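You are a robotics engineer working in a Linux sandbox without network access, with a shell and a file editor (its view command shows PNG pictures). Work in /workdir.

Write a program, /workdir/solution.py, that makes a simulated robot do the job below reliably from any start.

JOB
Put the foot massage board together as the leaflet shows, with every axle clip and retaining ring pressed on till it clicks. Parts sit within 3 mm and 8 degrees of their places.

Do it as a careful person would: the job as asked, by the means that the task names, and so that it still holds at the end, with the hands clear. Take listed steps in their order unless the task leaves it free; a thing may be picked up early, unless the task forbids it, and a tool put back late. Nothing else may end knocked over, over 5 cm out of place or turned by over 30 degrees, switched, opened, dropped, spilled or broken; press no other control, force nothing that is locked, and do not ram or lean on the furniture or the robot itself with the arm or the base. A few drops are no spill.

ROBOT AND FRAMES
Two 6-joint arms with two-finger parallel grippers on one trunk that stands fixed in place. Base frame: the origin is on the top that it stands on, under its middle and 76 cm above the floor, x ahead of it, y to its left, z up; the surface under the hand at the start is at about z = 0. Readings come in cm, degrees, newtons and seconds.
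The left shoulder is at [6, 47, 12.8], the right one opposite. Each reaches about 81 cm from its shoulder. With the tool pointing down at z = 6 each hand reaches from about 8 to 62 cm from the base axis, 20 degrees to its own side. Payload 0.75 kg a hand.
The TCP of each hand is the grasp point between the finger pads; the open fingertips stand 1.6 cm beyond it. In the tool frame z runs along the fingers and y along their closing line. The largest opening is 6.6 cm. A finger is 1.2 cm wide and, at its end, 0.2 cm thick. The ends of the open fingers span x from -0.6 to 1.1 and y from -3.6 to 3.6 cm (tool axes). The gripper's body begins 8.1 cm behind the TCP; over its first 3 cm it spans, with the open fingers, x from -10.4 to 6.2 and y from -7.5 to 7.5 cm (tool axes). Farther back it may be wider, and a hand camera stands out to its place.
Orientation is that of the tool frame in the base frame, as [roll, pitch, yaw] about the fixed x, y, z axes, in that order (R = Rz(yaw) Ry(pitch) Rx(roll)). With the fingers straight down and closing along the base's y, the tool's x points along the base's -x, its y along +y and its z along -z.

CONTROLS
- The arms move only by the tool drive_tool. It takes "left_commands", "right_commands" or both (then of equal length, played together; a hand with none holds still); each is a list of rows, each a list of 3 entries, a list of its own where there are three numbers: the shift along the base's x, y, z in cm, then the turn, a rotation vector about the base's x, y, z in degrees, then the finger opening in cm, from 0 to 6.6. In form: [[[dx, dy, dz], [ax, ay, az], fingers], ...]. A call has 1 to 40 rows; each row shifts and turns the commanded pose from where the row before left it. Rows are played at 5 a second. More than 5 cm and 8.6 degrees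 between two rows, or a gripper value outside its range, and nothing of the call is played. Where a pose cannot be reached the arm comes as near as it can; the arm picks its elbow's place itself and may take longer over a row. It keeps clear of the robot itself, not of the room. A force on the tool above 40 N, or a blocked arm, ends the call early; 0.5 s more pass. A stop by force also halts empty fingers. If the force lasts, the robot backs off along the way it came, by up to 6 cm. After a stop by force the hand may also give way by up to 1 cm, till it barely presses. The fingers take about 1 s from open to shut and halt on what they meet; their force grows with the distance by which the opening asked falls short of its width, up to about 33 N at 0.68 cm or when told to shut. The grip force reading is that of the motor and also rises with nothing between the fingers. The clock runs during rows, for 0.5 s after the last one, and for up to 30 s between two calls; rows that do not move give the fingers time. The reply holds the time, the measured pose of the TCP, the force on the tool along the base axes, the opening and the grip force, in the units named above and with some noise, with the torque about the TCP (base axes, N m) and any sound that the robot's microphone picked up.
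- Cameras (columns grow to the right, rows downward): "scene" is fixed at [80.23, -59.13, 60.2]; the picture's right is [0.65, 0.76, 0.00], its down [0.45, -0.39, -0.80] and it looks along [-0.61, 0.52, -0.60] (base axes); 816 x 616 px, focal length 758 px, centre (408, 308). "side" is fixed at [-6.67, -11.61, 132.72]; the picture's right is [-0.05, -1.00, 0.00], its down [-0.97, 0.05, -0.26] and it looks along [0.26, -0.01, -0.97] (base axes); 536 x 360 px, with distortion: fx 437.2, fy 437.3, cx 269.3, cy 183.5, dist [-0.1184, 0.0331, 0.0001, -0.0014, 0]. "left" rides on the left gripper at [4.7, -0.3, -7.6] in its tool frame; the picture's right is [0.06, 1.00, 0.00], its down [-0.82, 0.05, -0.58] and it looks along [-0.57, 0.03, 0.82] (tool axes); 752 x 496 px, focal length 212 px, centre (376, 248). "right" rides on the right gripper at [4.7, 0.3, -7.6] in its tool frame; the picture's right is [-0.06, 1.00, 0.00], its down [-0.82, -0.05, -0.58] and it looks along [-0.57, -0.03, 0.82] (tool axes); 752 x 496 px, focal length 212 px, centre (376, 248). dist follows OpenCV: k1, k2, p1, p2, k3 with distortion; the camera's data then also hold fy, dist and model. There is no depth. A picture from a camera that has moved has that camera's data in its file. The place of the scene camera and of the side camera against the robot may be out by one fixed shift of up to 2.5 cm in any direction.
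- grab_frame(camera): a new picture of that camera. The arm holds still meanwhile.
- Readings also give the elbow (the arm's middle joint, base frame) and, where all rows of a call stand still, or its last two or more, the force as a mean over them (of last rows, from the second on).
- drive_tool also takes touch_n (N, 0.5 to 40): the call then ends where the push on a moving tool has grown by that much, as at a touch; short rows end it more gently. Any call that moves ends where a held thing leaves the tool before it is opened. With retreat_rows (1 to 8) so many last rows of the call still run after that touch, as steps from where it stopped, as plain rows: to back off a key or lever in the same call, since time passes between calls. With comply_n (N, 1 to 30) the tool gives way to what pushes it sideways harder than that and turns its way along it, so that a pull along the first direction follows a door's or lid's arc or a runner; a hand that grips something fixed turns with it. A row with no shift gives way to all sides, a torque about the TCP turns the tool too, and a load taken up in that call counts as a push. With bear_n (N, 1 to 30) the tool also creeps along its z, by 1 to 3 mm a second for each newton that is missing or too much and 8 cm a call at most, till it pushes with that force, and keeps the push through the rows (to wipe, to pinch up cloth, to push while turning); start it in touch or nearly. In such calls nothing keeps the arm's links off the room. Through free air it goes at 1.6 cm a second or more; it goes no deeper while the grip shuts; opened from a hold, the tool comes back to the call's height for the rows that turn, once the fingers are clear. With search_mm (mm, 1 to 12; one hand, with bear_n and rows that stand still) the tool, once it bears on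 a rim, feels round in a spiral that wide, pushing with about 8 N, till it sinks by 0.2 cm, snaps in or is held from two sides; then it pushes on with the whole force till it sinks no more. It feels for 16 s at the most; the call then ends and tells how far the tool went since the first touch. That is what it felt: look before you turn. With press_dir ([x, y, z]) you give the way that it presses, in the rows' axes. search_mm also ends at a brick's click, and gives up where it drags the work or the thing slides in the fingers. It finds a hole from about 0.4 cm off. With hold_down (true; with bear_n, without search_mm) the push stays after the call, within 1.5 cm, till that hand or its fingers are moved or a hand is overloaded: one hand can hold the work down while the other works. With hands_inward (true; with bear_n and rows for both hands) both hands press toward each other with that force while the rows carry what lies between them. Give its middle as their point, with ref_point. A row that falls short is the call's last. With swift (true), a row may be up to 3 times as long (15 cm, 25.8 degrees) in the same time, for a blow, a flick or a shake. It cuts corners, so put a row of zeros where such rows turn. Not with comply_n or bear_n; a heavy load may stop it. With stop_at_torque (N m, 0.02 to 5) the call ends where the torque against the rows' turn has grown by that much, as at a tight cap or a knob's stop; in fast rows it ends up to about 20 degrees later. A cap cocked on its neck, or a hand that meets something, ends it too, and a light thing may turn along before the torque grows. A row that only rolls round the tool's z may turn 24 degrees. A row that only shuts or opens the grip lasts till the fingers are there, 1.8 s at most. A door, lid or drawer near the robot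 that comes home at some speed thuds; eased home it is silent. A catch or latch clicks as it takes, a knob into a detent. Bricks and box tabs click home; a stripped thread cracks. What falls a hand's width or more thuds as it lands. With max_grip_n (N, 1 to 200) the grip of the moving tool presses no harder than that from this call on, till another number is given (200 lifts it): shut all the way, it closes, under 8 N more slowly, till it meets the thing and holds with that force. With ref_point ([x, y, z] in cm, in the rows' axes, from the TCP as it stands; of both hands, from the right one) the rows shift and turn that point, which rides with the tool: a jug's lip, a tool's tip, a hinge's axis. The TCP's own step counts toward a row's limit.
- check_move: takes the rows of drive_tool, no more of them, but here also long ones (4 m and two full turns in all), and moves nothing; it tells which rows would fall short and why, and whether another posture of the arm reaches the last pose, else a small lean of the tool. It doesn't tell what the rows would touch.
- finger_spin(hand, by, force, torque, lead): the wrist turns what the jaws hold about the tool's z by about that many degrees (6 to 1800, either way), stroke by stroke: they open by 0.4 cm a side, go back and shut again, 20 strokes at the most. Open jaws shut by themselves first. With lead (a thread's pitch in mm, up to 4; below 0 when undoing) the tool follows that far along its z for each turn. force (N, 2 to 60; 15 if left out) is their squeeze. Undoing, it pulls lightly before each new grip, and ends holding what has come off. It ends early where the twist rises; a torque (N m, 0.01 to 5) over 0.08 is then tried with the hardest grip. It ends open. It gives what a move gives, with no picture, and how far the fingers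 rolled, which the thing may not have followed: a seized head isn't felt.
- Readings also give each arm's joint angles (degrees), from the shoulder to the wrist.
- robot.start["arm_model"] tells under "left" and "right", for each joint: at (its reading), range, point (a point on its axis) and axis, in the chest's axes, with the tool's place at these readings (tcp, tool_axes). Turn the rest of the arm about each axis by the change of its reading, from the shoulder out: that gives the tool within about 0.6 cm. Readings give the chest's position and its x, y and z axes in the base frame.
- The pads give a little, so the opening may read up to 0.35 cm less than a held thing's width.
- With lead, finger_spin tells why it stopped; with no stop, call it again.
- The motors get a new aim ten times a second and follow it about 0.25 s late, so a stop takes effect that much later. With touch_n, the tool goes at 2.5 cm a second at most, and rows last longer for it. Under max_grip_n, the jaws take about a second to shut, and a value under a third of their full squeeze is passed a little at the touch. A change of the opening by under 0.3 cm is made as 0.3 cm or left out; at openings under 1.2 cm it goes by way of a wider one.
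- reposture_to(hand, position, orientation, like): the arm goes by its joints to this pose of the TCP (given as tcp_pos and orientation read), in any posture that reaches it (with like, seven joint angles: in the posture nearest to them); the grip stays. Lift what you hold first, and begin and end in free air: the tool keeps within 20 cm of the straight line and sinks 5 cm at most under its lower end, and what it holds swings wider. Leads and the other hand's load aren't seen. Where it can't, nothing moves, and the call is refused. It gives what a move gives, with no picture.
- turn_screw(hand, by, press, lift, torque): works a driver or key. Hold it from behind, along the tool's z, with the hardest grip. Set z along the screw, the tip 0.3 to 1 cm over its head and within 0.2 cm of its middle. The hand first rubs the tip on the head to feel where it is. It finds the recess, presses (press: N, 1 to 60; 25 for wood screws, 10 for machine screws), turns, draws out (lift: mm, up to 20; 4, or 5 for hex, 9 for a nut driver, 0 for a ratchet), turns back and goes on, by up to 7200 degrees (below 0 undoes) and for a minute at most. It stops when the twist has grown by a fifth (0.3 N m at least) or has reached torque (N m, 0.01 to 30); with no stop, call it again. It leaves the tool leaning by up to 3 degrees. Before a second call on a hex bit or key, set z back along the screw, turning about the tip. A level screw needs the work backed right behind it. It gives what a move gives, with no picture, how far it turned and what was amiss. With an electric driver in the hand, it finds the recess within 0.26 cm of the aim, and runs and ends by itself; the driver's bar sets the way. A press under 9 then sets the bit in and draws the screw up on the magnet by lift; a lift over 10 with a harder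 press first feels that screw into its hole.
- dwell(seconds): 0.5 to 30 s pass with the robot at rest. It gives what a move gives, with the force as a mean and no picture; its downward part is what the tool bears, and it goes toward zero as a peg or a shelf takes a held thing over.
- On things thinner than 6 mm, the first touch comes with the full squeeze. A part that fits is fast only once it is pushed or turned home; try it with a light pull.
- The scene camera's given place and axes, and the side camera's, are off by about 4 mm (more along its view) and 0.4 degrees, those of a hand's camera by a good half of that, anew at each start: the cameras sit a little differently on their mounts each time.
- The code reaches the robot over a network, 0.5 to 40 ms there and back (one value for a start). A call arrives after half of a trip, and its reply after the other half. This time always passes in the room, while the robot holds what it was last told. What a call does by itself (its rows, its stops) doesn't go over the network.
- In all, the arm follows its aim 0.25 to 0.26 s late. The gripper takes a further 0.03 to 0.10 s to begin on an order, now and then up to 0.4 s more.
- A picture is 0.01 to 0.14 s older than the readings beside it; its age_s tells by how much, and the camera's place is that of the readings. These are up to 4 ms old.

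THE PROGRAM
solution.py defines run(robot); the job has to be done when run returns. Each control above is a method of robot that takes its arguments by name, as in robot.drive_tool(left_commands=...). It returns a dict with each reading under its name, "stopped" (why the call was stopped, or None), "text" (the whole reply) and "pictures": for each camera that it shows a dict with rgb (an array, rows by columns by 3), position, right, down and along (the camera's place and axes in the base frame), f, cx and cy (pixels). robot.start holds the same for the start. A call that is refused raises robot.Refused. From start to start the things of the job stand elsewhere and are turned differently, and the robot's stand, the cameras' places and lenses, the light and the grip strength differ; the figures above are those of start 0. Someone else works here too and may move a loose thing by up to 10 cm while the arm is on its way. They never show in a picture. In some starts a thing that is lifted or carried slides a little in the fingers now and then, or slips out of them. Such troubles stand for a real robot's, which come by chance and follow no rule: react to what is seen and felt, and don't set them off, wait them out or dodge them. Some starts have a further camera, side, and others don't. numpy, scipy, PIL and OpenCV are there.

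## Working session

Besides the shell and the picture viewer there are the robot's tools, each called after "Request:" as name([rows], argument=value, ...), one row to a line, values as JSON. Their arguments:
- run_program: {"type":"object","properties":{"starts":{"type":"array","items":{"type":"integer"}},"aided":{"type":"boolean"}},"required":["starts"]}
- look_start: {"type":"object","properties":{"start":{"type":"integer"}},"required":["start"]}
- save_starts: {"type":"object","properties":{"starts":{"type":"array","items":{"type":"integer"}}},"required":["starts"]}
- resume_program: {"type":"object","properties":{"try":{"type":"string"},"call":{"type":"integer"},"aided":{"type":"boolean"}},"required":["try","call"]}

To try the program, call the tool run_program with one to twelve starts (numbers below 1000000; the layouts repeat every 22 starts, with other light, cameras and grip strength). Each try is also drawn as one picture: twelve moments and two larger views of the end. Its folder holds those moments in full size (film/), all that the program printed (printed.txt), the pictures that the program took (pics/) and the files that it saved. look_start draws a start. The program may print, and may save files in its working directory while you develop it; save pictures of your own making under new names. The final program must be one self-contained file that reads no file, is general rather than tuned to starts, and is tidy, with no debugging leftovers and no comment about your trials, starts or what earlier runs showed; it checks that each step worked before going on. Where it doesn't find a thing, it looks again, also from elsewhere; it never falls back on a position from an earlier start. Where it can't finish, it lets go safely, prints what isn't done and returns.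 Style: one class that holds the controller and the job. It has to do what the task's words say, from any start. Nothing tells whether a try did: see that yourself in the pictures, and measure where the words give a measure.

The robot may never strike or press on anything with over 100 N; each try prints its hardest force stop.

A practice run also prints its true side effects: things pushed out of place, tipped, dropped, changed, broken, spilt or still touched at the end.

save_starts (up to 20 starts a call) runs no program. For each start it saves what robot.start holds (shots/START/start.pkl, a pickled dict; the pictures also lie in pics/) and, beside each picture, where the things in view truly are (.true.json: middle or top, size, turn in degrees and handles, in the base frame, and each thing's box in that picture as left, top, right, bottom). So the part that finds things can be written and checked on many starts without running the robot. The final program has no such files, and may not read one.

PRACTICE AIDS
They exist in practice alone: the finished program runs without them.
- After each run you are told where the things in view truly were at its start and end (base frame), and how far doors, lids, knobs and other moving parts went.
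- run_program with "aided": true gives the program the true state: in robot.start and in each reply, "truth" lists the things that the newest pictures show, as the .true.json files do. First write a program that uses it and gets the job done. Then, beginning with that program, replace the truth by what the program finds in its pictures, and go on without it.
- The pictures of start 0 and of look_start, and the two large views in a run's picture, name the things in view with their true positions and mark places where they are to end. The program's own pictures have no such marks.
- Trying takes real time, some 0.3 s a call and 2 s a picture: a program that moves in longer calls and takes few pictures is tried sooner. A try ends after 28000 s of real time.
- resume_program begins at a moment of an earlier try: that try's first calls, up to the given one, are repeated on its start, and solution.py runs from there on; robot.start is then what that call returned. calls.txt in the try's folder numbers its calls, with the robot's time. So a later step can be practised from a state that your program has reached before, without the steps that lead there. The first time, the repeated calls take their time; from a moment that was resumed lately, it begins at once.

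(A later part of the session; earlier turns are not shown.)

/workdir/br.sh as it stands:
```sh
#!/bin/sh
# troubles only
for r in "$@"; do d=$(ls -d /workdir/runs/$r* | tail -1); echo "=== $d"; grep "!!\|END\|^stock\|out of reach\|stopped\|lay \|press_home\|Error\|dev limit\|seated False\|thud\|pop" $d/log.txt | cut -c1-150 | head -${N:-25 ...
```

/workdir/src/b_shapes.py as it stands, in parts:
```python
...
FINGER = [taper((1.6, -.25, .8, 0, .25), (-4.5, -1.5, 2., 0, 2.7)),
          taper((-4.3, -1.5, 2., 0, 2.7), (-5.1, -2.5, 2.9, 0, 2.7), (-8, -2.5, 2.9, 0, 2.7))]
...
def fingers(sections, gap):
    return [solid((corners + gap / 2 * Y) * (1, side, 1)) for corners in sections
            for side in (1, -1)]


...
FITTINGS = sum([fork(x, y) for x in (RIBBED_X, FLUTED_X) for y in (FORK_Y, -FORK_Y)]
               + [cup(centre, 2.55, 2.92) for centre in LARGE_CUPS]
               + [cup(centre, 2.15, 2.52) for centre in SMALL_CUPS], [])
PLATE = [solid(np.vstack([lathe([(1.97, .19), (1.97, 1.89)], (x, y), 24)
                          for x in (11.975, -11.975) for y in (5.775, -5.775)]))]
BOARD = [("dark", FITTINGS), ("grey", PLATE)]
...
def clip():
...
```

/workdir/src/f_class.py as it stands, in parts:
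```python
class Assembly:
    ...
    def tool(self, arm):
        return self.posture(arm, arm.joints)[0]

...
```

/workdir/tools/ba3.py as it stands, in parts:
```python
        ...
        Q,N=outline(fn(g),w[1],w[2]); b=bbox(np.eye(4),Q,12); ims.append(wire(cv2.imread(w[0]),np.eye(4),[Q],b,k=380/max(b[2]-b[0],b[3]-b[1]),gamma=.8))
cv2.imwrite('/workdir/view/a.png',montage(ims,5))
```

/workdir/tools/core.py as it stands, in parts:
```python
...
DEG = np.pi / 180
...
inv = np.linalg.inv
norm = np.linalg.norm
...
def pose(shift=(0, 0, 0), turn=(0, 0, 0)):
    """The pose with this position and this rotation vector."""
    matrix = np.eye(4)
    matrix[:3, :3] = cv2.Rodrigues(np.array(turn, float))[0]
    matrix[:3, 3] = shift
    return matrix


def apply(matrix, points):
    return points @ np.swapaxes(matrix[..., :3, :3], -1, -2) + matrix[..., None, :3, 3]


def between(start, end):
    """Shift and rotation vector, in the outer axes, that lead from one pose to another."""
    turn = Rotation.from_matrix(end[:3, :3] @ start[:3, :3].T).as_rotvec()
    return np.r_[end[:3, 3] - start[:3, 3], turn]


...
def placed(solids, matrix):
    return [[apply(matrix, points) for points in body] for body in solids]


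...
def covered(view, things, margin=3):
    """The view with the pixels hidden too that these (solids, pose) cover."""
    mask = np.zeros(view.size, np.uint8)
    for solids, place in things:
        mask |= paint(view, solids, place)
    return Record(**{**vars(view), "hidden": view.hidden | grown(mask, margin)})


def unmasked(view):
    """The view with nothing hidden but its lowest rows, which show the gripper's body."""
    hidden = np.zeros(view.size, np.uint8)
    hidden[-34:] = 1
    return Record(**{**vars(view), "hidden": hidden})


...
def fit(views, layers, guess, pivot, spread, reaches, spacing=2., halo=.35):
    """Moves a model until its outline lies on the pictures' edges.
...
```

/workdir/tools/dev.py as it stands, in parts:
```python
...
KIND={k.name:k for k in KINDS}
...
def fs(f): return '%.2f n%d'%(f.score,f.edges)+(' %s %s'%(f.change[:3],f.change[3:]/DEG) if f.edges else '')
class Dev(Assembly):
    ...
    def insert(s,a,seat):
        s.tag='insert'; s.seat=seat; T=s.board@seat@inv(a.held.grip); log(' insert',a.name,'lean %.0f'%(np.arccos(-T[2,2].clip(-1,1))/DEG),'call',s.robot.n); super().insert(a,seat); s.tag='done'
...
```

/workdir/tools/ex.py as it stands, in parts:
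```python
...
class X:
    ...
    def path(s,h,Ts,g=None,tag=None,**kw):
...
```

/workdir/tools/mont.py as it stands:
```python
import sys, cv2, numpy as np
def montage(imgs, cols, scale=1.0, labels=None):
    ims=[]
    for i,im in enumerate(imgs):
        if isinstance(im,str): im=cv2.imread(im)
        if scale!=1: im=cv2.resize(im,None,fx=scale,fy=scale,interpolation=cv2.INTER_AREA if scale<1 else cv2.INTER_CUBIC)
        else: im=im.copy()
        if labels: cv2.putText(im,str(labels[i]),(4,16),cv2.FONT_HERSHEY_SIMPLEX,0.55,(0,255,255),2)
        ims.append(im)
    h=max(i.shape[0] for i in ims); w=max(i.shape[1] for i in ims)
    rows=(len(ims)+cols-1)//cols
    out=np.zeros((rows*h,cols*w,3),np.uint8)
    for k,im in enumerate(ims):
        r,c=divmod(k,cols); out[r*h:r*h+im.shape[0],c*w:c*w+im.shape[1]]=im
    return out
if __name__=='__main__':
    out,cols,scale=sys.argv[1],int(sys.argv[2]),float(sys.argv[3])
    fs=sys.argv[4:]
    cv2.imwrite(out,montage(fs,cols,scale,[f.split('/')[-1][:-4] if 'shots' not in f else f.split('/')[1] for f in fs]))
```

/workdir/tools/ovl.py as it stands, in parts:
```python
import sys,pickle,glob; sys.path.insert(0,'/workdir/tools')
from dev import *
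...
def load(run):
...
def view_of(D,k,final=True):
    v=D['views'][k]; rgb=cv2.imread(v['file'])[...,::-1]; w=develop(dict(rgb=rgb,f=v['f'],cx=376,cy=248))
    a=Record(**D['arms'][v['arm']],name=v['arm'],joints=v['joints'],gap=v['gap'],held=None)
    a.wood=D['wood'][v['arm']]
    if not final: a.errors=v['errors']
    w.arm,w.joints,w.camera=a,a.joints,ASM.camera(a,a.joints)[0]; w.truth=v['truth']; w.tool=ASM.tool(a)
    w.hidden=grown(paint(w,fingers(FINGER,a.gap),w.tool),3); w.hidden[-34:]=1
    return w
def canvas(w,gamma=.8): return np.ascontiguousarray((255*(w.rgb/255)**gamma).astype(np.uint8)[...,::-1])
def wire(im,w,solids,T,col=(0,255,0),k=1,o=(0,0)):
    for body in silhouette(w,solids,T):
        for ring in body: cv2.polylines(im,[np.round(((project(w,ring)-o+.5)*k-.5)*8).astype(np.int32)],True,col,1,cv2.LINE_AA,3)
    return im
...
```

```bash
cd /workdir && cp versions/v7.py solution.py && ./br.sh 035_start1039 035_start300 035_start301 035_start302 035_start303 035_start304 035_start305 035_start306; grep -h "seated.*wall" runs/035_*/log.txt | awk '{print $3,$5}' | tr '\n' ';'
```

```text
=== /workdir/runs/035_start1039
 !! exposure left [250 208 155] [1.26 1.26 1.19]
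mount left 0.88 n1201 [ 0.05  0.08 -0.1 ] [-0.06  0.1   0.15]  !! wood [251. 209. 154.]
 !! exposure right [118  92  64] [0.5  0.47 0.43]
mount right 0.90 n1309 [ 0.4  -0.1  -0.37] [ 0.01  0.22 -0.  ]  !! wood [117.  95.  70.]
stock 14 missing 0 call 64 sightings 29 epochs 1
 lay [17.    5.    1.85] up [0. 0. 1.] call 114
 lay [17.   -7.    0.83] up [0. 0. 1.] call 285
 !! FAKE NO
  v85 seated False wall 0.79 TRUE [-0.12  0.05  0.  ] yaw 15 tilt 2
 !! SETBACK the small steel ball does not sit in its seat call 445
stock 4 missing 1 call 485 sightings 76 epochs 1
stock 4 missing 1 call 523 sightings 88 epochs 2
stock 5 missing 0 call 561 sightings 100 epochs 2
 !! find_in_seat False
 !! SETBACK no small steel ball is in sight and in reach call 561
stock 4 missing 1 call 601 sightings 112 epochs 2
stock 3 missing 2 call 639 sightings 123 epochs 4
stock 5 missing 0 call 677 sightings 135 epochs 4
 !! find_in_seat False
 !! SETBACK no small steel ball is in sight and in reach call 677
stock 4 missing 1 call 717 sightings 147 epochs 4
stock 4 missing 1 call 755 sightings 158 epochs 5
stock 4 missing 1 call 793 sightings 170 epochs 5
 !! find_in_seat False
 !! SETBACK no small steel ball is in sight and in reach call 793
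=== /workdir/runs/035_start300
 !! exposure left [96 97 84] [0.63 0.74 0.82]
mount left 0.91 n1314 [ 0.03 -0.27 -0.29] [-0.01  0.21  0.41]  !! wood [97. 98. 84.]
 !! exposure right [250 208 155] [1.41 1.36 1.3 ]
mount right 0.88 n1278 [ 0.14 -0.17  0.37] [ 0.04 -0.04 -0.25]  !! wood [239. 201. 154.]
stock 14 missing 0 call 64 sightings 30 epochs 1
 lay [17.    5.    1.85] up [0. 0. 1.] call 78
   [call 242] heard: snap | stopped in row 2 (left hand): the force on the tool passed its limit at 40 N (the readings are from after the stop); the c
 !! SETBACK stopped in row 2 (left hand): the force on the tool passed its limit at 40 N (the readings call 242
 lay [17.    5.    0.83] up [0. 0. 1.] call 257
 !! FAKE NO
  v70 seated False wall 0.74 TRUE [ 0.  -0.1  0. ] yaw -75 tilt 3
 !! SETBACK the large steel ball does not sit in its seat call 367
stock 7 missing 1 call 407 sightings 72 epochs 1
stock 7 missing 1 call 445 sightings 90 epochs 1
stock 7 missing 1 call 483 sightings 108 epochs 1
 !! find_in_seat True
END calls 681 mounted 14 cpu 102
=== /workdir/runs/035_start301
 !! exposure left [200 203 175] [1.42 1.59 1.73]
mount left 0.98 n1398 [ 0.04 -0.04 -0.27] [-0.08  0.14  0.13]  !! wood [217. 220. 187.]
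 !! exposure right [96 97 84] [0.61 0.74 0.86]
mount right 0.94 n1402 [ 0.02 -0.21 -0.29] [ 0.1  -0.06  0.04]  !! wood [104. 105.  91.]
stock 14 missing 0 call 64 sightings 30 epochs 1
 !! SETBACK the axle clip did not go down into its seat call 236
 !! SETBACK the axle clip did not go down into its seat call 251
 !! FAKE NO
  v73 seated False wall 0.67 TRUE [-0.06  0.02  0.  ] yaw 45 tilt 12
 !! SETBACK the large steel ball does not sit in its seat call 369
stock 6 missing 1 call 409 sightings 73 epochs 3
stock 6 missing 1 call 447 sightings 87 epochs 5
stock 6 missing 1 call 485 sightings 100 epochs 5
 !! find_in_seat True
END calls 665 mounted 14 cpu 102
=== /workdir/runs/035_start302
 !! exposure left [118  92  64] [0.75 0.69 0.62]
mount left 0.94 n1376 [-0.03 -0.27 -0.04] [-0.12  0.02  0.37]  !! wood [120.  95.  68.]
 !! exposure right [200 203 175] [1.38 1.6  1.73]
mount right 0.98 n1433 [ 0.06 -0.22 -0.12] [-0.14 -0.07 -0.14]  !! wood [212. 211. 175.]
stock 14 missing 0 call 64 sightings 30 epochs 1
 !! SETBACK the board is not where it was call 187
 lay [ 15.   -25.     0.83] up [0. 0. 1.] call 259
 !! FAKE NO
  v79 seated False wall 0.72 TRUE [-0.04  0.04  0.  ] yaw -76 tilt 7
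 !! SETBACK the small steel ball does not sit in its seat call 389
stock 5 missing 1 call 429 sightings 81 epochs 3
stock 5 missing 1 call 467 sightings 99 epochs 4
stock 5 missing 1 call 505 sightings 116 epochs 4
 !! find_in_seat True
 !! SETBACK the small retaining ring did not go down into its seat call 654
END calls 675 mounted 14 cpu 92
=== /workdir/runs/035_start303
 !! exposure left [250 208 155] [1.49 1.44 1.41]
mount left 0.92 n1334 [-0.3  -0.21 -0.13] [0.06 0.06 0.15]  !! wood [234. 195. 147.]
 !! exposure right [118  92  64] [0.84 0.79 0.72]
mount right 0.91 n1298 [-0.25 -0.05  0.26] [-0.13 -0.14 -0.05]  !! wood [125. 101.  74.]
stock 14 missing 0 call 64 sightings 30 epochs 1
 lay [17.    7.    1.85] up [0. 0. 1.] call 80
 lay [17.    7.    0.83] up [0. 0. 1.] call 241
 !! FAKE NO
  v85 seated False wall 0.82 TRUE [-0.08  0.08  0.  ] yaw -29 tilt 5
 !! SETBACK the small steel ball does not sit in its seat call 438
stock 4 missing 1 call 478 sightings 80 epochs 3
stock 4 missing 1 call 516 sightings 94 epochs 3
stock 4 missing 1 call 554 sightings 104 epochs 3
 !! find_in_seat True
 !! SETBACK the large retaining ring has slid in the fingers call 603
END calls 681 mounted 14 cpu 104
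=== /workdir/runs/035_start304
 !! exposure left [250 208 155] [1.87 1.73 1.6 ]
mount left 0.96 n1341 [-0.   -0.05 -0.05] [0.03 0.18 0.05]  !! wood [255. 213. 157.]
 !! exposure right [250 208 155] [1.55 1.49 1.42]
mount right 0.93 n1355 [ 0.12 -0.25  0.32] [ 0.02 -0.02 -0.2 ]  !! wood [242. 207. 158.]
stock 13 missing 1 call 64 sightings 30 epochs 1
 !! SETBACK the axle clip is not where it was call 242
stock 9 missing 0 call 281 sightings 63 epochs 1
 !! find_in_seat False
 lay [45.   11.    0.83] up [0. 0. 1.] call 297
 !! FAKE NO
  v86 seated False wall 0.55 TRUE [0.01 0.04 0.  ] yaw -74 tilt 4
 !! SETBACK the large steel ball does not sit in its seat call 370
stock 7 missing 1 call 410 sightings 87 epochs 1
stock 7 missing 1 call 448 sightings 105 epochs 1
stock 7 missing 1 call 486 sightings 117 epochs 1
 !! find_in_seat True
END calls 691 mounted 14 cpu 114
=== /workdir/runs/035_start305
 !! exposure left [96 97 84] [0.57 0.69 0.79]
mount left 0.92 n1296 [ 0.02 -0.05  0.14] [-0.07  0.14  0.13]  !! wood [99. 99. 85.]
 !! exposure right [96 97 84] [0.61 0.72 0.87]
mount right 0.94 n1297 [-0.07  0.11  0.13] [-0.04 -0.12  0.07]  !! wood [100. 101.  88.]
stock 14 missing 0 call 64 sightings 30 epochs 1
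   [call 213] heard: snap | stopped in row 2 (left hand): the force on the tool passed its limit at 40 N (the readings are from after the stop); the c
 !! SETBACK stopped in row 2 (left hand): the force on the tool passed its limit at 40 N (the readings call 213
 !! FAKE NO
  v69 seated False wall 0.77 TRUE [0.1 0.1 0. ] yaw -58 tilt 10
 !! SETBACK the large steel ball does not sit in its seat call 348
stock 6 missing 1 call 388 sightings 73 epochs 3
stock 6 missing 1 call 426 sightings 91 epochs 4
stock 6 missing 1 call 464 sightings 108 epochs 4
 !! find_in_seat True
 press_home call 634
 !! SETBACK the board is not where it was call 667
 !! SETBACK the board is not where it was call 675
 !! SETBACK the board is not where it was call 681
 lay [23.   -1.    0.85] up [0. 0. 1.] call 683
END calls 730 mounted 14 cpu 117
=== /workdir/runs/035_start306
 !! exposure left [200 203 175] [1.36 1.66 1.92]
mount left 0.88 n1252 [ 0.19 -0.07 -0.63] [-0.08  0.07  0.48]  !! wood [234. 230. 187.]
 !! exposure right [200 203 175] [1.34 1.69 2.11]
mount right 0.94 n1329 [ 0.08 -0.03 -0.17] [-0.09 -0.15 -0.1 ]  !! wood [215. 220. 190.]
stock 14 missing 0 call 64 sightings 29 epochs 1
 !! SETBACK the axle clip is not where it was call 145
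stock 12 missing 0 call 185 sightings 53 epochs 1
 !! find_in_seat False
 !! FAKE NO
  v93 seated False wall 0.61 TRUE [0.04 0.06 0.  ] yaw 30 tilt 0
 !! SETBACK the small steel ball does not sit in its seat call 407
stock 5 missing 1 call 447 sightings 88 epochs 2
stock 6 missing 0 call 485 sightings 103 epochs 2
 !! find_in_seat False
 !! SETBACK the hand met something on its way down call 501
 !! SETBACK the hand met something on its way down call 507
 !! SETBACK the hand met something on its way down call 513
 lay [29.  -5.   1.4] up [0. 0. 1.] call 516
 !! SETBACK the hand met something on its way down call 543
 !! SETBACK the hand met something on its way down call 549
 !! SETBACK the hand met something on its way down call 555
 lay [21.  -7.   1.4] up [0. 0. 1.] call 558
 !! SETBACK the hand met something on its way down call 584
 !! SETBACK the hand met something on its way down call 590
 !! SETBACK the hand met something on its way down call 596
True 0.78;True 0.73;True 0.67;False 0.79;True 0.48;False 0.74;True 0.86;True 0.89;True 0.94;True 0.70;True 0.78;False 0.67;True 0.72;True 0.50;True 0.76;True 0.78;True 0.80;False 0.72;True 0.63;True 0.73;True 0.75;True 0.95;True 0.87;False 0.82;True 0.83;False 0.55;True 0.73;True 0.70;True 0.70;True 0.66;True 0.60;False 0.77;True 0.70;True 0.76;True 0.50;True 0.84;True 0.83;False 0.61;
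```

```bash
cd /workdir && grep -n "## small steel ball 0" runs/035_start306/log.txt; sed -n '/## small steel ball 0/,$p' runs/035_start306/log.txt | cut -c1-170 | head -60
```

```text
129:## small steel ball 0 t=577
## small steel ball 0 t=577
   ck 4_0 call 381
 pick right [ 25.48 -44.32   2.29] cost 0.02 lean 0 w2.8 call 381
  v89 board True 0.91 n252  epochs 2 dmisfit 11.4 [ 21.94 -19.65  15.77]
  lower left 0.00 side [0.2 0.9 1.1 0.4 0.4 0.5] push [6 6 6 6 6 6]
  v90 held  gap 2.64 
 insert right lean 0 call 394
  v91 held  gap 2.64 TRUE [ 0.11 -0.07  3.8 ] yaw 30 tilt 1 ERR steel [-0.03 -0.03 -0.11]
  v92 held  gap 2.64 TRUE [0.13 0.03 1.9 ] yaw 30 tilt 1 ERR steel [ 0.   -0.06 -0.07]
  lower left 0.04 side [0.8] push [4]
 !! FAKE NO
  v93 seated False wall 0.61 TRUE [0.04 0.06 0.  ] yaw 30 tilt 0
 !! SETBACK the small steel ball does not sit in its seat call 407
stock 5 missing 1 call 447 sightings 88 epochs 2
    0.76 small retaining ring [ 27.67 -50.35   1.93] up [-0. -0.  1.]
    0.74 large retaining ring [ 37.09 -50.62   1.98] up [ 0. -0.  1.]
    0.72 small retaining ring [ 38.34 -41.53   1.9 ] up [-0.01 -0.    1.  ]
    0.60 large retaining ring [ 28.55 -38.74   1.85] up [0.02 0.   1.  ]
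    0.48 small steel ball [ 20.85 -44.29   2.29] up [0. 0. 1.]
stock 6 missing 0 call 485 sightings 103 epochs 2
    0.76 small retaining ring [ 38.36 -41.55   1.79] up [-0. -0.  1.]
    0.74 small retaining ring [ 27.66 -50.35   1.92] up [-0.01  0.01  1.  ]
    0.73 large retaining ring [ 37.08 -50.63   2.01] up [-0. -0.  1.]
    0.51 large retaining ring [ 28.55 -38.75   1.87] up [ 0.01 -0.    1.  ]
    0.49 small steel ball [ 20.84 -44.29   2.3 ] up [ 0. -0.  1.]
    0.32 small steel ball [71.54 53.34  2.3 ] up [-0. -0.  1.]
 !! find_in_seat False
 pick right [ 20.84 -44.29   2.3 ] cost 1.14 lean 19 w2.8 call 485
  lower left -0.04 side [1.2 0.  0.1 0.2 0.3 0.2] push [6 5 6 6 5 6]
  v131 held  gap 2.64 
 insert right lean 0 call 498
  v132 held  gap 2.64 TRUE [0.04 0.06 0.  ] yaw 30 tilt 0 ERR steel [-0.   -0.08 -0.13]
 !! SETBACK the hand met something on its way down call 501
 insert right lean 0 call 504
  v133 held  gap 2.64 TRUE [ 0.01 -0.04  0.  ] yaw 30 tilt 5 ERR steel [-0.    0.02 -0.13]
 !! SETBACK the hand met something on its way down call 507
 insert right lean 0 call 510
  v134 held  gap 2.64 TRUE [ 0.01 -0.04  0.  ] yaw 30 tilt 1 ERR steel [ 0.01  0.   -0.13]
 !! SETBACK the hand met something on its way down call 513
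 lay [29.  -5.   1.4] up [0. 0. 1.] call 516
  v135 held  gap 2.64 
  lower left -0.06 side [0.4 0.7 1.  0.7] push [4 4 4 4]
 pick right [28.93 -5.01  1.4 ] cost 0.21 lean 0 w2.8 call 526
  v136 board True 0.90 n340  epochs 3 dmisfit 34.6 [ 21.72 -19.93  15.55]
  lower left -0.03 side [0.9 1.3 0.7 1.9 1.6 0.7] push [ 5  5  6  3  2 -2]
  v137 held  gap 2.64 
 insert right lean 0 call 540
  v138 board True 0.84 n329  epochs 3 dmisfit 13.0 
  v138 held  gap 2.64 TRUE [ 0.01 -0.04  0.  ] yaw 30 tilt 4 ERR steel [-0.1  -0.07  0.  ]
 !! SETBACK the hand met something on its way down call 543
 insert right lean 0 call 546
  v139 held  gap 2.64 TRUE [ 0.01 -0.04  0.  ] yaw 30 tilt 4 ERR steel [-0.13 -0.08 -0.03]
 !! SETBACK the hand met something on its way down call 549
 insert right lean 0 call 552
  v140 board True 0.75 n337  epochs 3 dmisfit 18.0 
  v140 held  gap 2.64 TRUE [ 0.01 -0.04  0.  ] yaw 30 tilt 4 ERR steel [-0.18 -0.07 -0.15]
 !! SETBACK the hand met something on its way down call 555
 lay [21.  -7.   1.4] up [0. 0. 1.] call 558
  v141 held  gap 2.64 
  lower left -0.01 side [0.6 0.9 0.6] push [4 4 3]
```

```bash
cd /workdir && sed -n '/## small steel ball 1/,/## large retaining ring 0/p' runs/035_start1039/log.txt | grep -v "retaining ring \[" | cut -c1-130 | head -50; echo; sed -n '/## small retaining ring 1/,$p' runs/035_start305/log.txt | cut -c1-150 | head -30; grep -h -B3 -A2 "passed its limit at 40 N (the readings are" runs/035_start30[05]/log.txt | cut -c1-200
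```

```text
## small steel ball 1 t=616
   ck 4_1 call 420
 pick right [ 33.39 -44.08   2.29] cost 0.02 lean 0 w2.8 call 420
  lower left -0.00 side [0.1 0.4 0.7 0.1 1.5 1. ] push [6 6 6 5 6 5]
  v82 held  gap 2.65 
 insert right lean 0 call 434
  v83 held  gap 2.65 TRUE [0.07 0.16 3.9 ] yaw 15 tilt 0 ERR steel [-0.07  0.06 -0.06]
  v84 held  gap 2.65 TRUE [-0.12 -0.05  1.8 ] yaw 14 tilt 0 ERR steel [-0.08  0.01  0.01]
  lower left -0.03 side [0.2 0.3] push [5 6]
 !! FAKE NO
  v85 seated False wall 0.79 TRUE [-0.12  0.05  0.  ] yaw 15 tilt 2
 !! SETBACK the small steel ball does not sit in its seat call 445
stock 4 missing 1 call 485 sightings 76 epochs 1
  v112 board True 0.86 n111  epochs 2 dmisfit 15.7 [ 33.94 -19.61 -92.53]
  v111 board True 0.86 n78 [ epochs 2 dmisfit 13.4 
  v121 board True 0.99 n74 [ epochs 2 dmisfit 16.3 
stock 4 missing 1 call 523 sightings 88 epochs 2
  v135 board True 0.79 n183  epochs 2 dmisfit 11.0 
stock 5 missing 0 call 561 sightings 100 epochs 2
    0.30 small steel ball [72.89 62.38  1.4 ] up [ 0. -0.  1.]
 !! find_in_seat False
 !! SETBACK no small steel ball is in sight and in reach call 561
stock 4 missing 1 call 601 sightings 112 epochs 2
  v166 board True 0.85 n108  epochs 3 dmisfit 13.1 [ 33.96 -19.56 -92.4 ]
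  v165 board True 0.82 n70 [ epochs 3 dmisfit 17.7 
  v175 board True 0.77 n73 [ epochs 4 dmisfit 3.9 [ 33.91 -18.95 -92.09]
  v171 board True 0.72 n157  epochs 4 dmisfit 9.0 
stock 3 missing 2 call 639 sightings 123 epochs 4
stock 5 missing 0 call 677 sightings 135 epochs 4
    0.30 small steel ball [72.89 62.37  1.4 ] up [ 0. -0.  1.]
 !! find_in_seat False
 !! SETBACK no small steel ball is in sight and in reach call 677
stock 4 missing 1 call 717 sightings 147 epochs 4
  v220 board True 0.86 n108  epochs 5 dmisfit 10.9 [ 33.97 -19.57 -92.47]
  v219 board True 0.84 n76 [ epochs 5 dmisfit 14.0 
  v229 board True 0.99 n74 [ epochs 5 dmisfit 13.2 
  v225 board True 0.79 n174  epochs 5 dmisfit 9.1 
stock 4 missing 1 call 755 sightings 158 epochs 5
stock 4 missing 1 call 793 sightings 170 epochs 5
    0.27 small steel ball [72.87 62.4   1.4 ] up [ 0. -0.  1.]
 !! find_in_seat False
 !! SETBACK no small steel ball is in sight and in reach call 793
stock 4 missing 1 call 833 sightings 182 epochs 5
  v274 board True 0.86 n109  epochs 6 dmisfit 9.7 [ 33.96 -19.51 -92.41]
  v273 board True 0.83 n69 [ epochs 6 dmisfit 16.3 
  v272 board True 0.86 n61 [ epochs 6 dmisfit 12.3 
  v283 board True 0.91 n74 [ epochs 7 dmisfit 3.2 [ 34.   -18.92 -92.  ]
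  v279 board True 0.78 n170  epochs 7 dmisfit 9.4 
stock 3 missing 2 call 871 sightings 194 epochs 7
stock 4 missing 1 call 909 sightings 206 epochs 7

## small retaining ring 1 t=1017
   ck 6_1 call 649
 pick right [ 41.27 -29.55   1.6 ] cost 0.46 lean 12 w4.3 call 649
  lower left -0.05 side [1.1 1.8 1.  1.  0.5 1.2] push [3 3 4 5 3 4]
  v150 held 0.87 n189 [-0.04 -0.02  0.01] [ 0.14 -0.77  0.04] far 0.88 gap 4.1 
 insert right lean 9 call 663
  v151 board False 0.73 n164  epochs 4 dmisfit 0.0 
 !! SETBACK the board is not where it was call 667
 insert right lean 9 call 669
  v153 held 0.80 n139 [-0.03 -0.01 -0.01] [ 0.1  -0.73 -0.03] far 0.81 gap 4.1 TRUE [0.2  0.2  3.93] yaw -21 tilt 0 ERR green [ 0.04 -0.01 -0.02]
  v154 board False 0.69 n182  epochs 4 dmisfit 0.0 
 !! SETBACK the board is not where it was call 675
 insert right lean 9 call 677
  v156 board False 0.71 n171  epochs 4 dmisfit 0.0 
 !! SETBACK the board is not where it was call 681
 lay [23.   -1.    0.85] up [0. 0. 1.] call 683
  v158 held 0.82 n181 [-0.02 -0.02 -0.01] [ 0.22 -0.76  0.03] far 0.82 gap 4.1 
  lower left 0.13 side [0.7 0.6 1.2 1.3 1.2 1.2 1.  0.6] push [ 4  4  9 11 12 12 11  9]
 pick right [23.01 -0.92  0.85] cost 1.23 lean 0 w4.3 call 697
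  lower left -0.42 side [0.5 1.5 1.4 1.4 0.6 4.2] push [4 4 4 4 4 5]
  v160 held 0.89 n205 [ 0.05 -0.02 -0.02] [-0.54  0.73 -0.01] far 0.90 gap 4.19 
 insert right lean 0 call 714
  v161 held 0.80 n133 [ 0.05 -0.02 -0.01] [-0.46  0.69 -0.01] far 0.82 gap 4.19 TRUE [ 0.   -0.    3.83] yaw 37 tilt 1 ERR green [ 0.03 -0.12 -0.12]
  v162 held 0.84 n163 [ 0.08 -0.01 -0.03] [-0.46  0.54  0.01] far 0.85 gap 4.19 TRUE [-0.1  -0.    1.73] yaw 37 tilt 1 ERR green [-0.01 -0.1   0.01]
  lower left 0.16 side [0.5 0.6 0.6] push [ 4  8 16]
   [call 725] heard: snap
  press [17  4] moved [-0.   -0.02 -0.12] F [ 2.3  0.1 16.7]
END calls 730 mounted 14 cpu 117
  v51 held 0.89 n145 [-0.03  0.04  0.07] [-0.02 -0.68  0.1 ] far 0.91 gap 2.97 TRUE [-0.1  -0.58  2.23] yaw 0 tilt 0 ERR red [ 0.03  0.02 -0.15]
  lower left 0.03 side [2.6 0.2 0.8 1.7 1.2 0.4] push [ 6  0  0  5 -4  1]
  bottom TRUE [-0.01 -0.08  0.13] yaw 0 tilt 1  ERR red [ 0.08 -0.02 -0.13]
   [call 242] heard: snap | stopped in row 2 (left hand): the force on the tool passed its limit at 40 N (the readings are from after the stop); the commanded pose is now the measured one
  press [-1  1  6  1 10  6 12 16 12 13] moved [-0.08  0.12 -0.06] F [  5.9 -11.   12. ]
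 !! SETBACK stopped in row 2 (left hand): the force on the tool passed its limit at 40 N (the readings call 242
--
  v48 held 0.89 n144 [0.1  0.05 0.18] [-0.25 -0.19 -0.13] far 0.91 gap 2.97 TRUE [ 0.   -0.23  2.03] yaw -1 tilt 1 ERR red [-0.17  0.04  0.02]
  lower left 0.07 side [1.4 0.2 1.4 0.2] push [ 6  5 -2 10]
  bottom TRUE [0.01 0.07 0.13] yaw -1 tilt 1  ERR red [-0.06 -0.01 -0.03]
   [call 213] heard: snap | stopped in row 2 (left hand): the force on the tool passed its limit at 40 N (the readings are from after the stop); the commanded pose is now the measured one
  press [13  7 10 18 19 18 14 20] moved [-0.03  0.17 -0.01] F [-5.9  4.6 14.3]
 !! SETBACK stopped in row 2 (left hand): the force on the tool passed its limit at 40 N (the readings call 213
```

```bash
cd /workdir && grep -h "steel ball \[" runs/02[3-8]_*/log.txt runs/033_*/log.txt runs/035_*/log.txt | awk '$1<0.42' | sort -n | cut -c1-70 | head -30; echo; grep -h "steel ball \[" runs/02[3-8]_*/log.txt runs/033_*/log.txt runs/035_*/log.txt | awk '{print int($1*10)/10}' | sort -n | uniq -c
```

```text
 !! TEST DROP large steel ball [ 23.37 -12.05  10.35] call 403
 !! TEST DROP large steel ball [ 26.82 -29.04   7.85] call 349
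 !! TEST DROP large steel ball [22.11  2.37  8.8 ] call 335
 !! TEST DROP small steel ball [ 21.61 -38.36  14.32] call 431
 !! TEST DROP small steel ball [ 24.86 -36.94  10.79] call 457
 !! TEST DROP small steel ball [ 28.68 -33.49   8.64] call 443
    0.25 large steel ball [ 40.01 -12.56   1.79] up [-0. -0.  1.]
    0.25 small steel ball [ 43.79 -53.33   1.39] up [-0.  0.  1.]
    0.27 large steel ball [ 39.96 -12.6    1.8 ] up [-0. -0.  1.]
    0.27 small steel ball [72.87 62.4   1.4 ] up [ 0. -0.  1.]
    0.30 large steel ball [ 21.94 -37.63   2.66] up [-0. -0.  1.]
    0.30 large steel ball [ 26.8  -27.65   1.81] up [ 0. -0.  1.]
    0.30 small steel ball [72.89 62.37  1.4 ] up [ 0. -0.  1.]
    0.30 small steel ball [72.89 62.38  1.4 ] up [ 0. -0.  1.]
    0.31 small steel ball [72.89 62.47  1.4 ] up [ 0. -0.  1.]
    0.32 small steel ball [71.54 53.34  2.3 ] up [-0. -0.  1.]
    0.37 large steel ball [ 21.09 -37.98   2.71] up [-0. -0.  1.]
    0.37 large steel ball [ 21.22 -32.4    2.68] up [-0. -0.  1.]
    0.40 large steel ball [ 20.96 -50.43   2.7 ] up [-0. -0.  1.]
    0.41 large steel ball [ 21.23 -32.44   2.7 ] up [-0. -0.  1.]
    0.41 large steel ball [ 26.06 -37.76   2.71] up [ 0. -0.  1.]

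      6 0
      4 0.2
      8 0.3
     60 0.4
    248 0.5
    157 0.6
     22 0.7
```

```bash
cd /workdir && grep -c "the board is not where it was" runs/02[3-8]_*/log.txt runs/033_*/log.txt runs/035_*/log.txt | grep -v ":0"; grep -h "board False" runs/02[3-8]_*/log.txt runs/033_*/log.txt runs/035_*/log.txt | awk '$4>0.5' | cut -c1-60 | head -30
cat > /tmp/b1.py <<'E'
import sys; sys.path.insert(0,'/workdir/tools')
from ovl import *
D=load('035_start305'); ims=[]
for k in (151,153,154,156):
  for gain in ((1,1,1),(.61,.72,.87)):
    w=view_of(D,k,False); v=D['views'][k]; w.rgb=np.round(w.rgb*gain).astype(np.float32)
    w.hidden=covered(unmasked(w),[(fingers(FINGER,v['gap']),w.tool)]).hidden
    B=v['board']; parts=[(KIND[n].solids,B@KIND[n].seats[i]) for n,i in v['mounted']]
    seen=covered(covered(w,[(KIND[v['held'][0]].solids,w.tool@v['held'][1])]),parts)
    for shift,reaches in((.3,(6,4,2,2)),(1.,(16,12,8,5,3,2,2))):
        f=fit([seen],BOARD,B,w.camera,[shift]*3+[2*shift*DEG]*3,reaches,3.)
        print(k,gain[0],fs(f),'pose',between(B,f.pose)*np.repeat([1,1/DEG],3))
  im=canvas(w,.6); im[seen.hidden>0]//=2; wire(im,w,FITTINGS+PLATE,f.pose); ims.append(im[:330])
cv2.imwrite('view/a.png',np.vstack([np.hstack(ims[:2]),np.hstack(ims[2:])]))
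E
python3 /tmp/b1.py
```

```text
runs/023_start10/log.txt:1
runs/024_start123/log.txt:1
runs/025_start139/log.txt:6
runs/035_start302/log.txt:1
runs/035_start305/log.txt:3
  v33 board False 0.59 n231  epochs 4 dmisfit 0.0 
  v37 board False 0.61 n414  epochs 4 dmisfit 0.0 
  v86 board False 0.55 n209  epochs 3 dmisfit 0.0 
  v121 board False 0.59 n344  epochs 1 dmisfit 0.0 
  v124 board False 0.60 n333  epochs 1 dmisfit 0.0 
  v126 board False 0.60 n432  epochs 1 dmisfit 0.0 
  v131 board False 0.60 n396  epochs 1 dmisfit 0.0 
  v173 board False 0.68 n247  epochs 2 dmisfit 0.0 
  v200 board False 0.66 n250  epochs 4 dmisfit 0.0 
  v47 board False 0.69 n300  epochs 1 dmisfit 0.0 
  v151 board False 0.73 n164  epochs 4 dmisfit 0.0 
  v154 board False 0.69 n182  epochs 4 dmisfit 0.0 
  v156 board False 0.71 n171  epochs 4 dmisfit 0.0 
151 1 0.70 n160 [-0.19 -0.86 -0.17] [-3.57  0.59  0.44] pose [-0.11  0.2  -0.29  2.85  2.27  0.06]
151 1 0.72 n162 [-0.38 -1.05 -0.43] [-4.63  1.3   0.72] pose [-0.14  0.2  -0.26  3.48  3.38  0.34]
151 0.61 0.72 n166 [-0.18 -0.85 -0.16] [-3.53  0.55  0.42] pose [-0.11  0.2  -0.29  2.84  2.22  0.05]
151 0.61 0.73 n166 [-0.36 -1.03 -0.41] [-4.55  1.23  0.7 ] pose [-0.14  0.2  -0.26  3.44  3.28  0.31]
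153 1 0.60 n130 [-0.27  0.09 -0.01] [ 0.22  1.52 -0.53] pose [-0.16  0.23 -0.08 -0.48  0.55  1.45]
153 1 0.68 n163 [-0.41 -1.08 -0.49] [-4.87  1.48  0.79] pose [-0.16  0.19 -0.24  3.65  3.62  0.36]
153 0.61 0.60 n128 [-0.09  0.08  0.04] [-0.24  0.21  0.2 ] pose [-0.05  0.14 -0.01  0.08  0.37 -0.  ]
153 0.61 0.73 n172 [-0.37 -1.04 -0.43] [-4.67  1.31  0.76] pose [-0.15  0.19 -0.25  3.53  3.4   0.28]
154 1 0.65 n171 [-0.16 -0.65 -0.09] [-3.18  0.63  0.32] pose [-0.1   0.17 -0.23  2.53  2.04  0.14]
154 1 0.69 n187 [-0.24 -0.76 -0.25] [-3.82  1.15  0.38] pose [-0.14  0.17 -0.21  2.93  2.71  0.44]
154 0.61 0.66 n174 [-0.16 -0.65 -0.09] [-3.18  0.62  0.32] pose [-0.1   0.17 -0.24  2.54  2.04  0.13]
154 0.61 0.69 n189 [-0.21 -0.72 -0.2 ] [-3.64  0.96  0.38] pose [-0.13  0.17 -0.21  2.82  2.49  0.31]
156 1 0.57 n130 [-0.25  0.15  0.04] [ 0.57  1.51 -0.6 ] pose [-0.18  0.22 -0.1  -0.77  0.35  1.5 ]
156 1 0.72 n174 [-0.41 -1.1  -0.43] [-4.8   1.42  0.82] pose [-0.16  0.2  -0.26  3.63  3.53  0.3 ]
156 0.61 0.53 n122 [-0.25  0.12  0.02] [ 0.43  1.49 -0.59] pose [-0.18  0.21 -0.1  -0.64  0.41  1.47]
156 0.61 0.71 n171 [-0.4  -1.09 -0.4 ] [-4.69  1.36  0.82] pose [-0.15  0.2  -0.28  3.55  3.45  0.26]
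```

View /workdir/view/a.png

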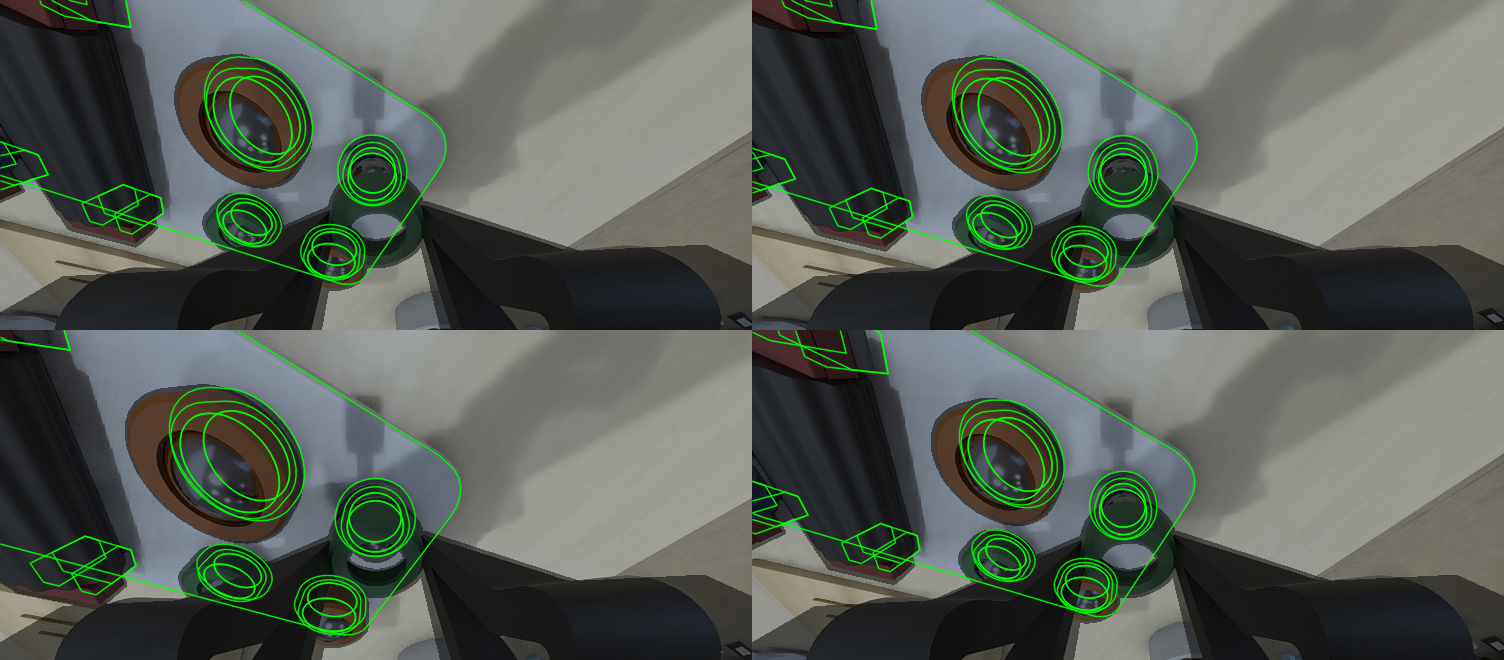

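```bash
cd /workdir && cat > /tmp/b2.py <<'E'
import sys; sys.path.insert(0,'/workdir/tools')
from ovl import *
import glob, os
from multiprocessing import Pool
def one(run):
    out=[]
    try: D=load(run)
    except Exception as e: return out
    for k,v in enumerate(D['views']):
        if v.get('tag')!='insert' or not v['held'] or not v['truth'] or 'file' not in v or len(v['mounted'])<11: continue
        b=[t for t in v['truth'] if t['name']=='massage board']; c=[t for t in v['truth'] if t['name']==v['held'][0]]
        if not b or not c: continue
        TB=pose((*b[0]['centre'][:2],0),b[0]['yaw']*DEG*Z)
        w=view_of(D,k,False); B=v['board']; M=[(KIND[n],KIND[n].seats[i]) for n,i in v['mounted']]
        bare=covered(w,[(KIND[v['held'][0]].solids,w.tool@v['held'][1])])
        rings=[(q,s) for q,s in M if 'ring' in q.name]; rest=[(q,s) for q,s in M if 'ring' not in q.name]
        res=[]
        f0=fit([covered(bare,[(q.solids,B@s) for q,s in M])],BOARD,B,w.camera,[.3]*3+[.6*DEG]*3,(6,4,2,2),3.)
        f1=fit([covered(bare,[(q.solids,B@s) for q,s in M])],BOARD,B,w.camera,[.08]*3+[.16*DEG]*3,(4,2,2),3.)
        layers=[(q.colour,placed(q.looks,s)) for q,s in rings]
        seen=covered(bare,[(q.solids,B@s) for q,s in rest])
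        f2=fit([seen],layers+BOARD,B,w.camera,[.3]*3+[.6*DEG]*3,(6,4,2,2),3.)
        for f in(f0,f1,f2):
            est=(inv(f.pose)@w.tool@v['held'][1])[:3,3]
            d=min((apply(inv(TB),np.array(t['centre']))[0]-est for t in c),key=norm)
            res.append([f.score,f.edges,norm(d[:2]),abs(d[2]),np.arccos(f.pose[2,2].clip(-1,1))/DEG])
        out.append((run,k,len(M),res))
    return out
runs=[r.split('/')[1] for r in sorted(glob.glob('runs/026_*')+glob.glob('runs/033_*')+glob.glob('runs/035_*')) if os.path.exists(r+'/dev.pkl')]
with Pool(2) as p: R=sum(p.map(one,runs),[])
for n in(11,12,13):
    A=np.array([r[3] for r in R if r[2]==n]); print(n,len(A))
    for i in range(3): print(' ',i,*np.percentile(A[:,i],[0,50,95,100],axis=0))
for r in R:
    if r[0]=='035_start305' and r[2]==13: print(r[1],*np.array(r[3]))
E
time python3 /tmp/b2.py
```

```text
11 63
  0 [  0.85 112.     0.     0.     0.04] [  0.96 255.     0.06   0.05   0.23] [  1.   337.     0.15   0.15   0.85] [  1.   366.     0.2    0.52   0.93]
  1 [  0.79 112.     0.01   0.     0.02] [  0.96 256.     0.06   0.05   0.13] [  1.   338.8    0.14   0.11   0.25] [  1.   361.     0.2    0.54   0.35]
  2 [  0.8  195.     0.     0.     0.06] [  0.93 319.     0.07   0.06   0.27] [  0.99 405.5    0.15   0.15   0.7 ] [  1.   427.     0.19   0.52   0.82]
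12 64
  0 [  0.71 118.     0.01   0.     0.02] [  0.98 229.5    0.06   0.04   0.17] [  1.   279.25   0.13   0.11   0.5 ] [  1.   287.     0.14   0.18   0.9 ]
  1 [  0.39 124.     0.01   0.     0.02] [  0.98 221.     0.06   0.04   0.1 ] [  1.   279.25   0.13   0.11   0.19] [  1.   284.     0.14   0.19   0.33]
  2 [  0.72 230.     0.01   0.     0.08] [  0.92 362.5    0.05   0.06   0.36] [  0.97 426.7    0.12   0.16   0.68] [  0.99 452.     0.13   0.24   0.79]
13 71
  0 [  0.57 111.     0.     0.     0.02] [  0.97 199.     0.07   0.06   0.24] [  1.   231.     0.16   0.18   0.7 ] [  1.   263.     0.39   0.25   3.64]
  1 [  0.62 109.     0.01   0.     0.02] [  0.97 200.     0.07   0.05   0.09] [  1.   234.5    0.14   0.14   0.25] [  1.   272.     0.2    0.17   0.28]
  2 [  0.73 208.     0.     0.     0.05] [  0.9  353.     0.07   0.09   0.38] [  0.96 423.     0.14   0.19   0.65] [  0.99 464.     0.2    0.24   0.68]
151 [  0.7  160.     0.39   0.12   3.64] [  0.62 126.     0.11   0.03   0.08] [  0.74 319.     0.09   0.01   0.11]
152 [  0.95 161.     0.     0.13   0.02] [  0.96 162.     0.01   0.09   0.03] [  0.9  320.     0.06   0.     0.22]
153 [  0.6  130.     0.15   0.02   0.73] [  0.65 136.     0.2    0.01   0.08] [  0.75 323.     0.15   0.06   0.16]
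154 [  0.65 171.     0.23   0.01   3.25] [  0.68 169.     0.13   0.06   0.13] [  0.75 371.     0.09   0.08   0.64]
155 [  0.94 153.     0.08   0.08   0.09] [  0.95 154.     0.05   0.02   0.05] [  0.91 321.     0.14   0.07   0.37]
156 [  0.57 130.     0.01   0.03   0.84] [  0.67 145.     0.1    0.01   0.07] [  0.73 304.     0.06   0.02   0.17]
157 [  0.95 160.     0.13   0.11   0.21] [  0.92 156.     0.04   0.01   0.04] [  0.92 328.     0.09   0.04   0.23]
161 [  0.92 197.     0.12   0.12   0.26] [  0.9  196.     0.13   0.12   0.17] [  0.87 349.     0.09   0.15   0.55]
162 [  0.83 207.     0.1    0.01   0.3 ] [  0.84 211.     0.09   0.03   0.15] [  0.79 324.     0.05   0.04   0.66]
real	0m18.394s
user	0m33.712s
sys	0m0.454s
```

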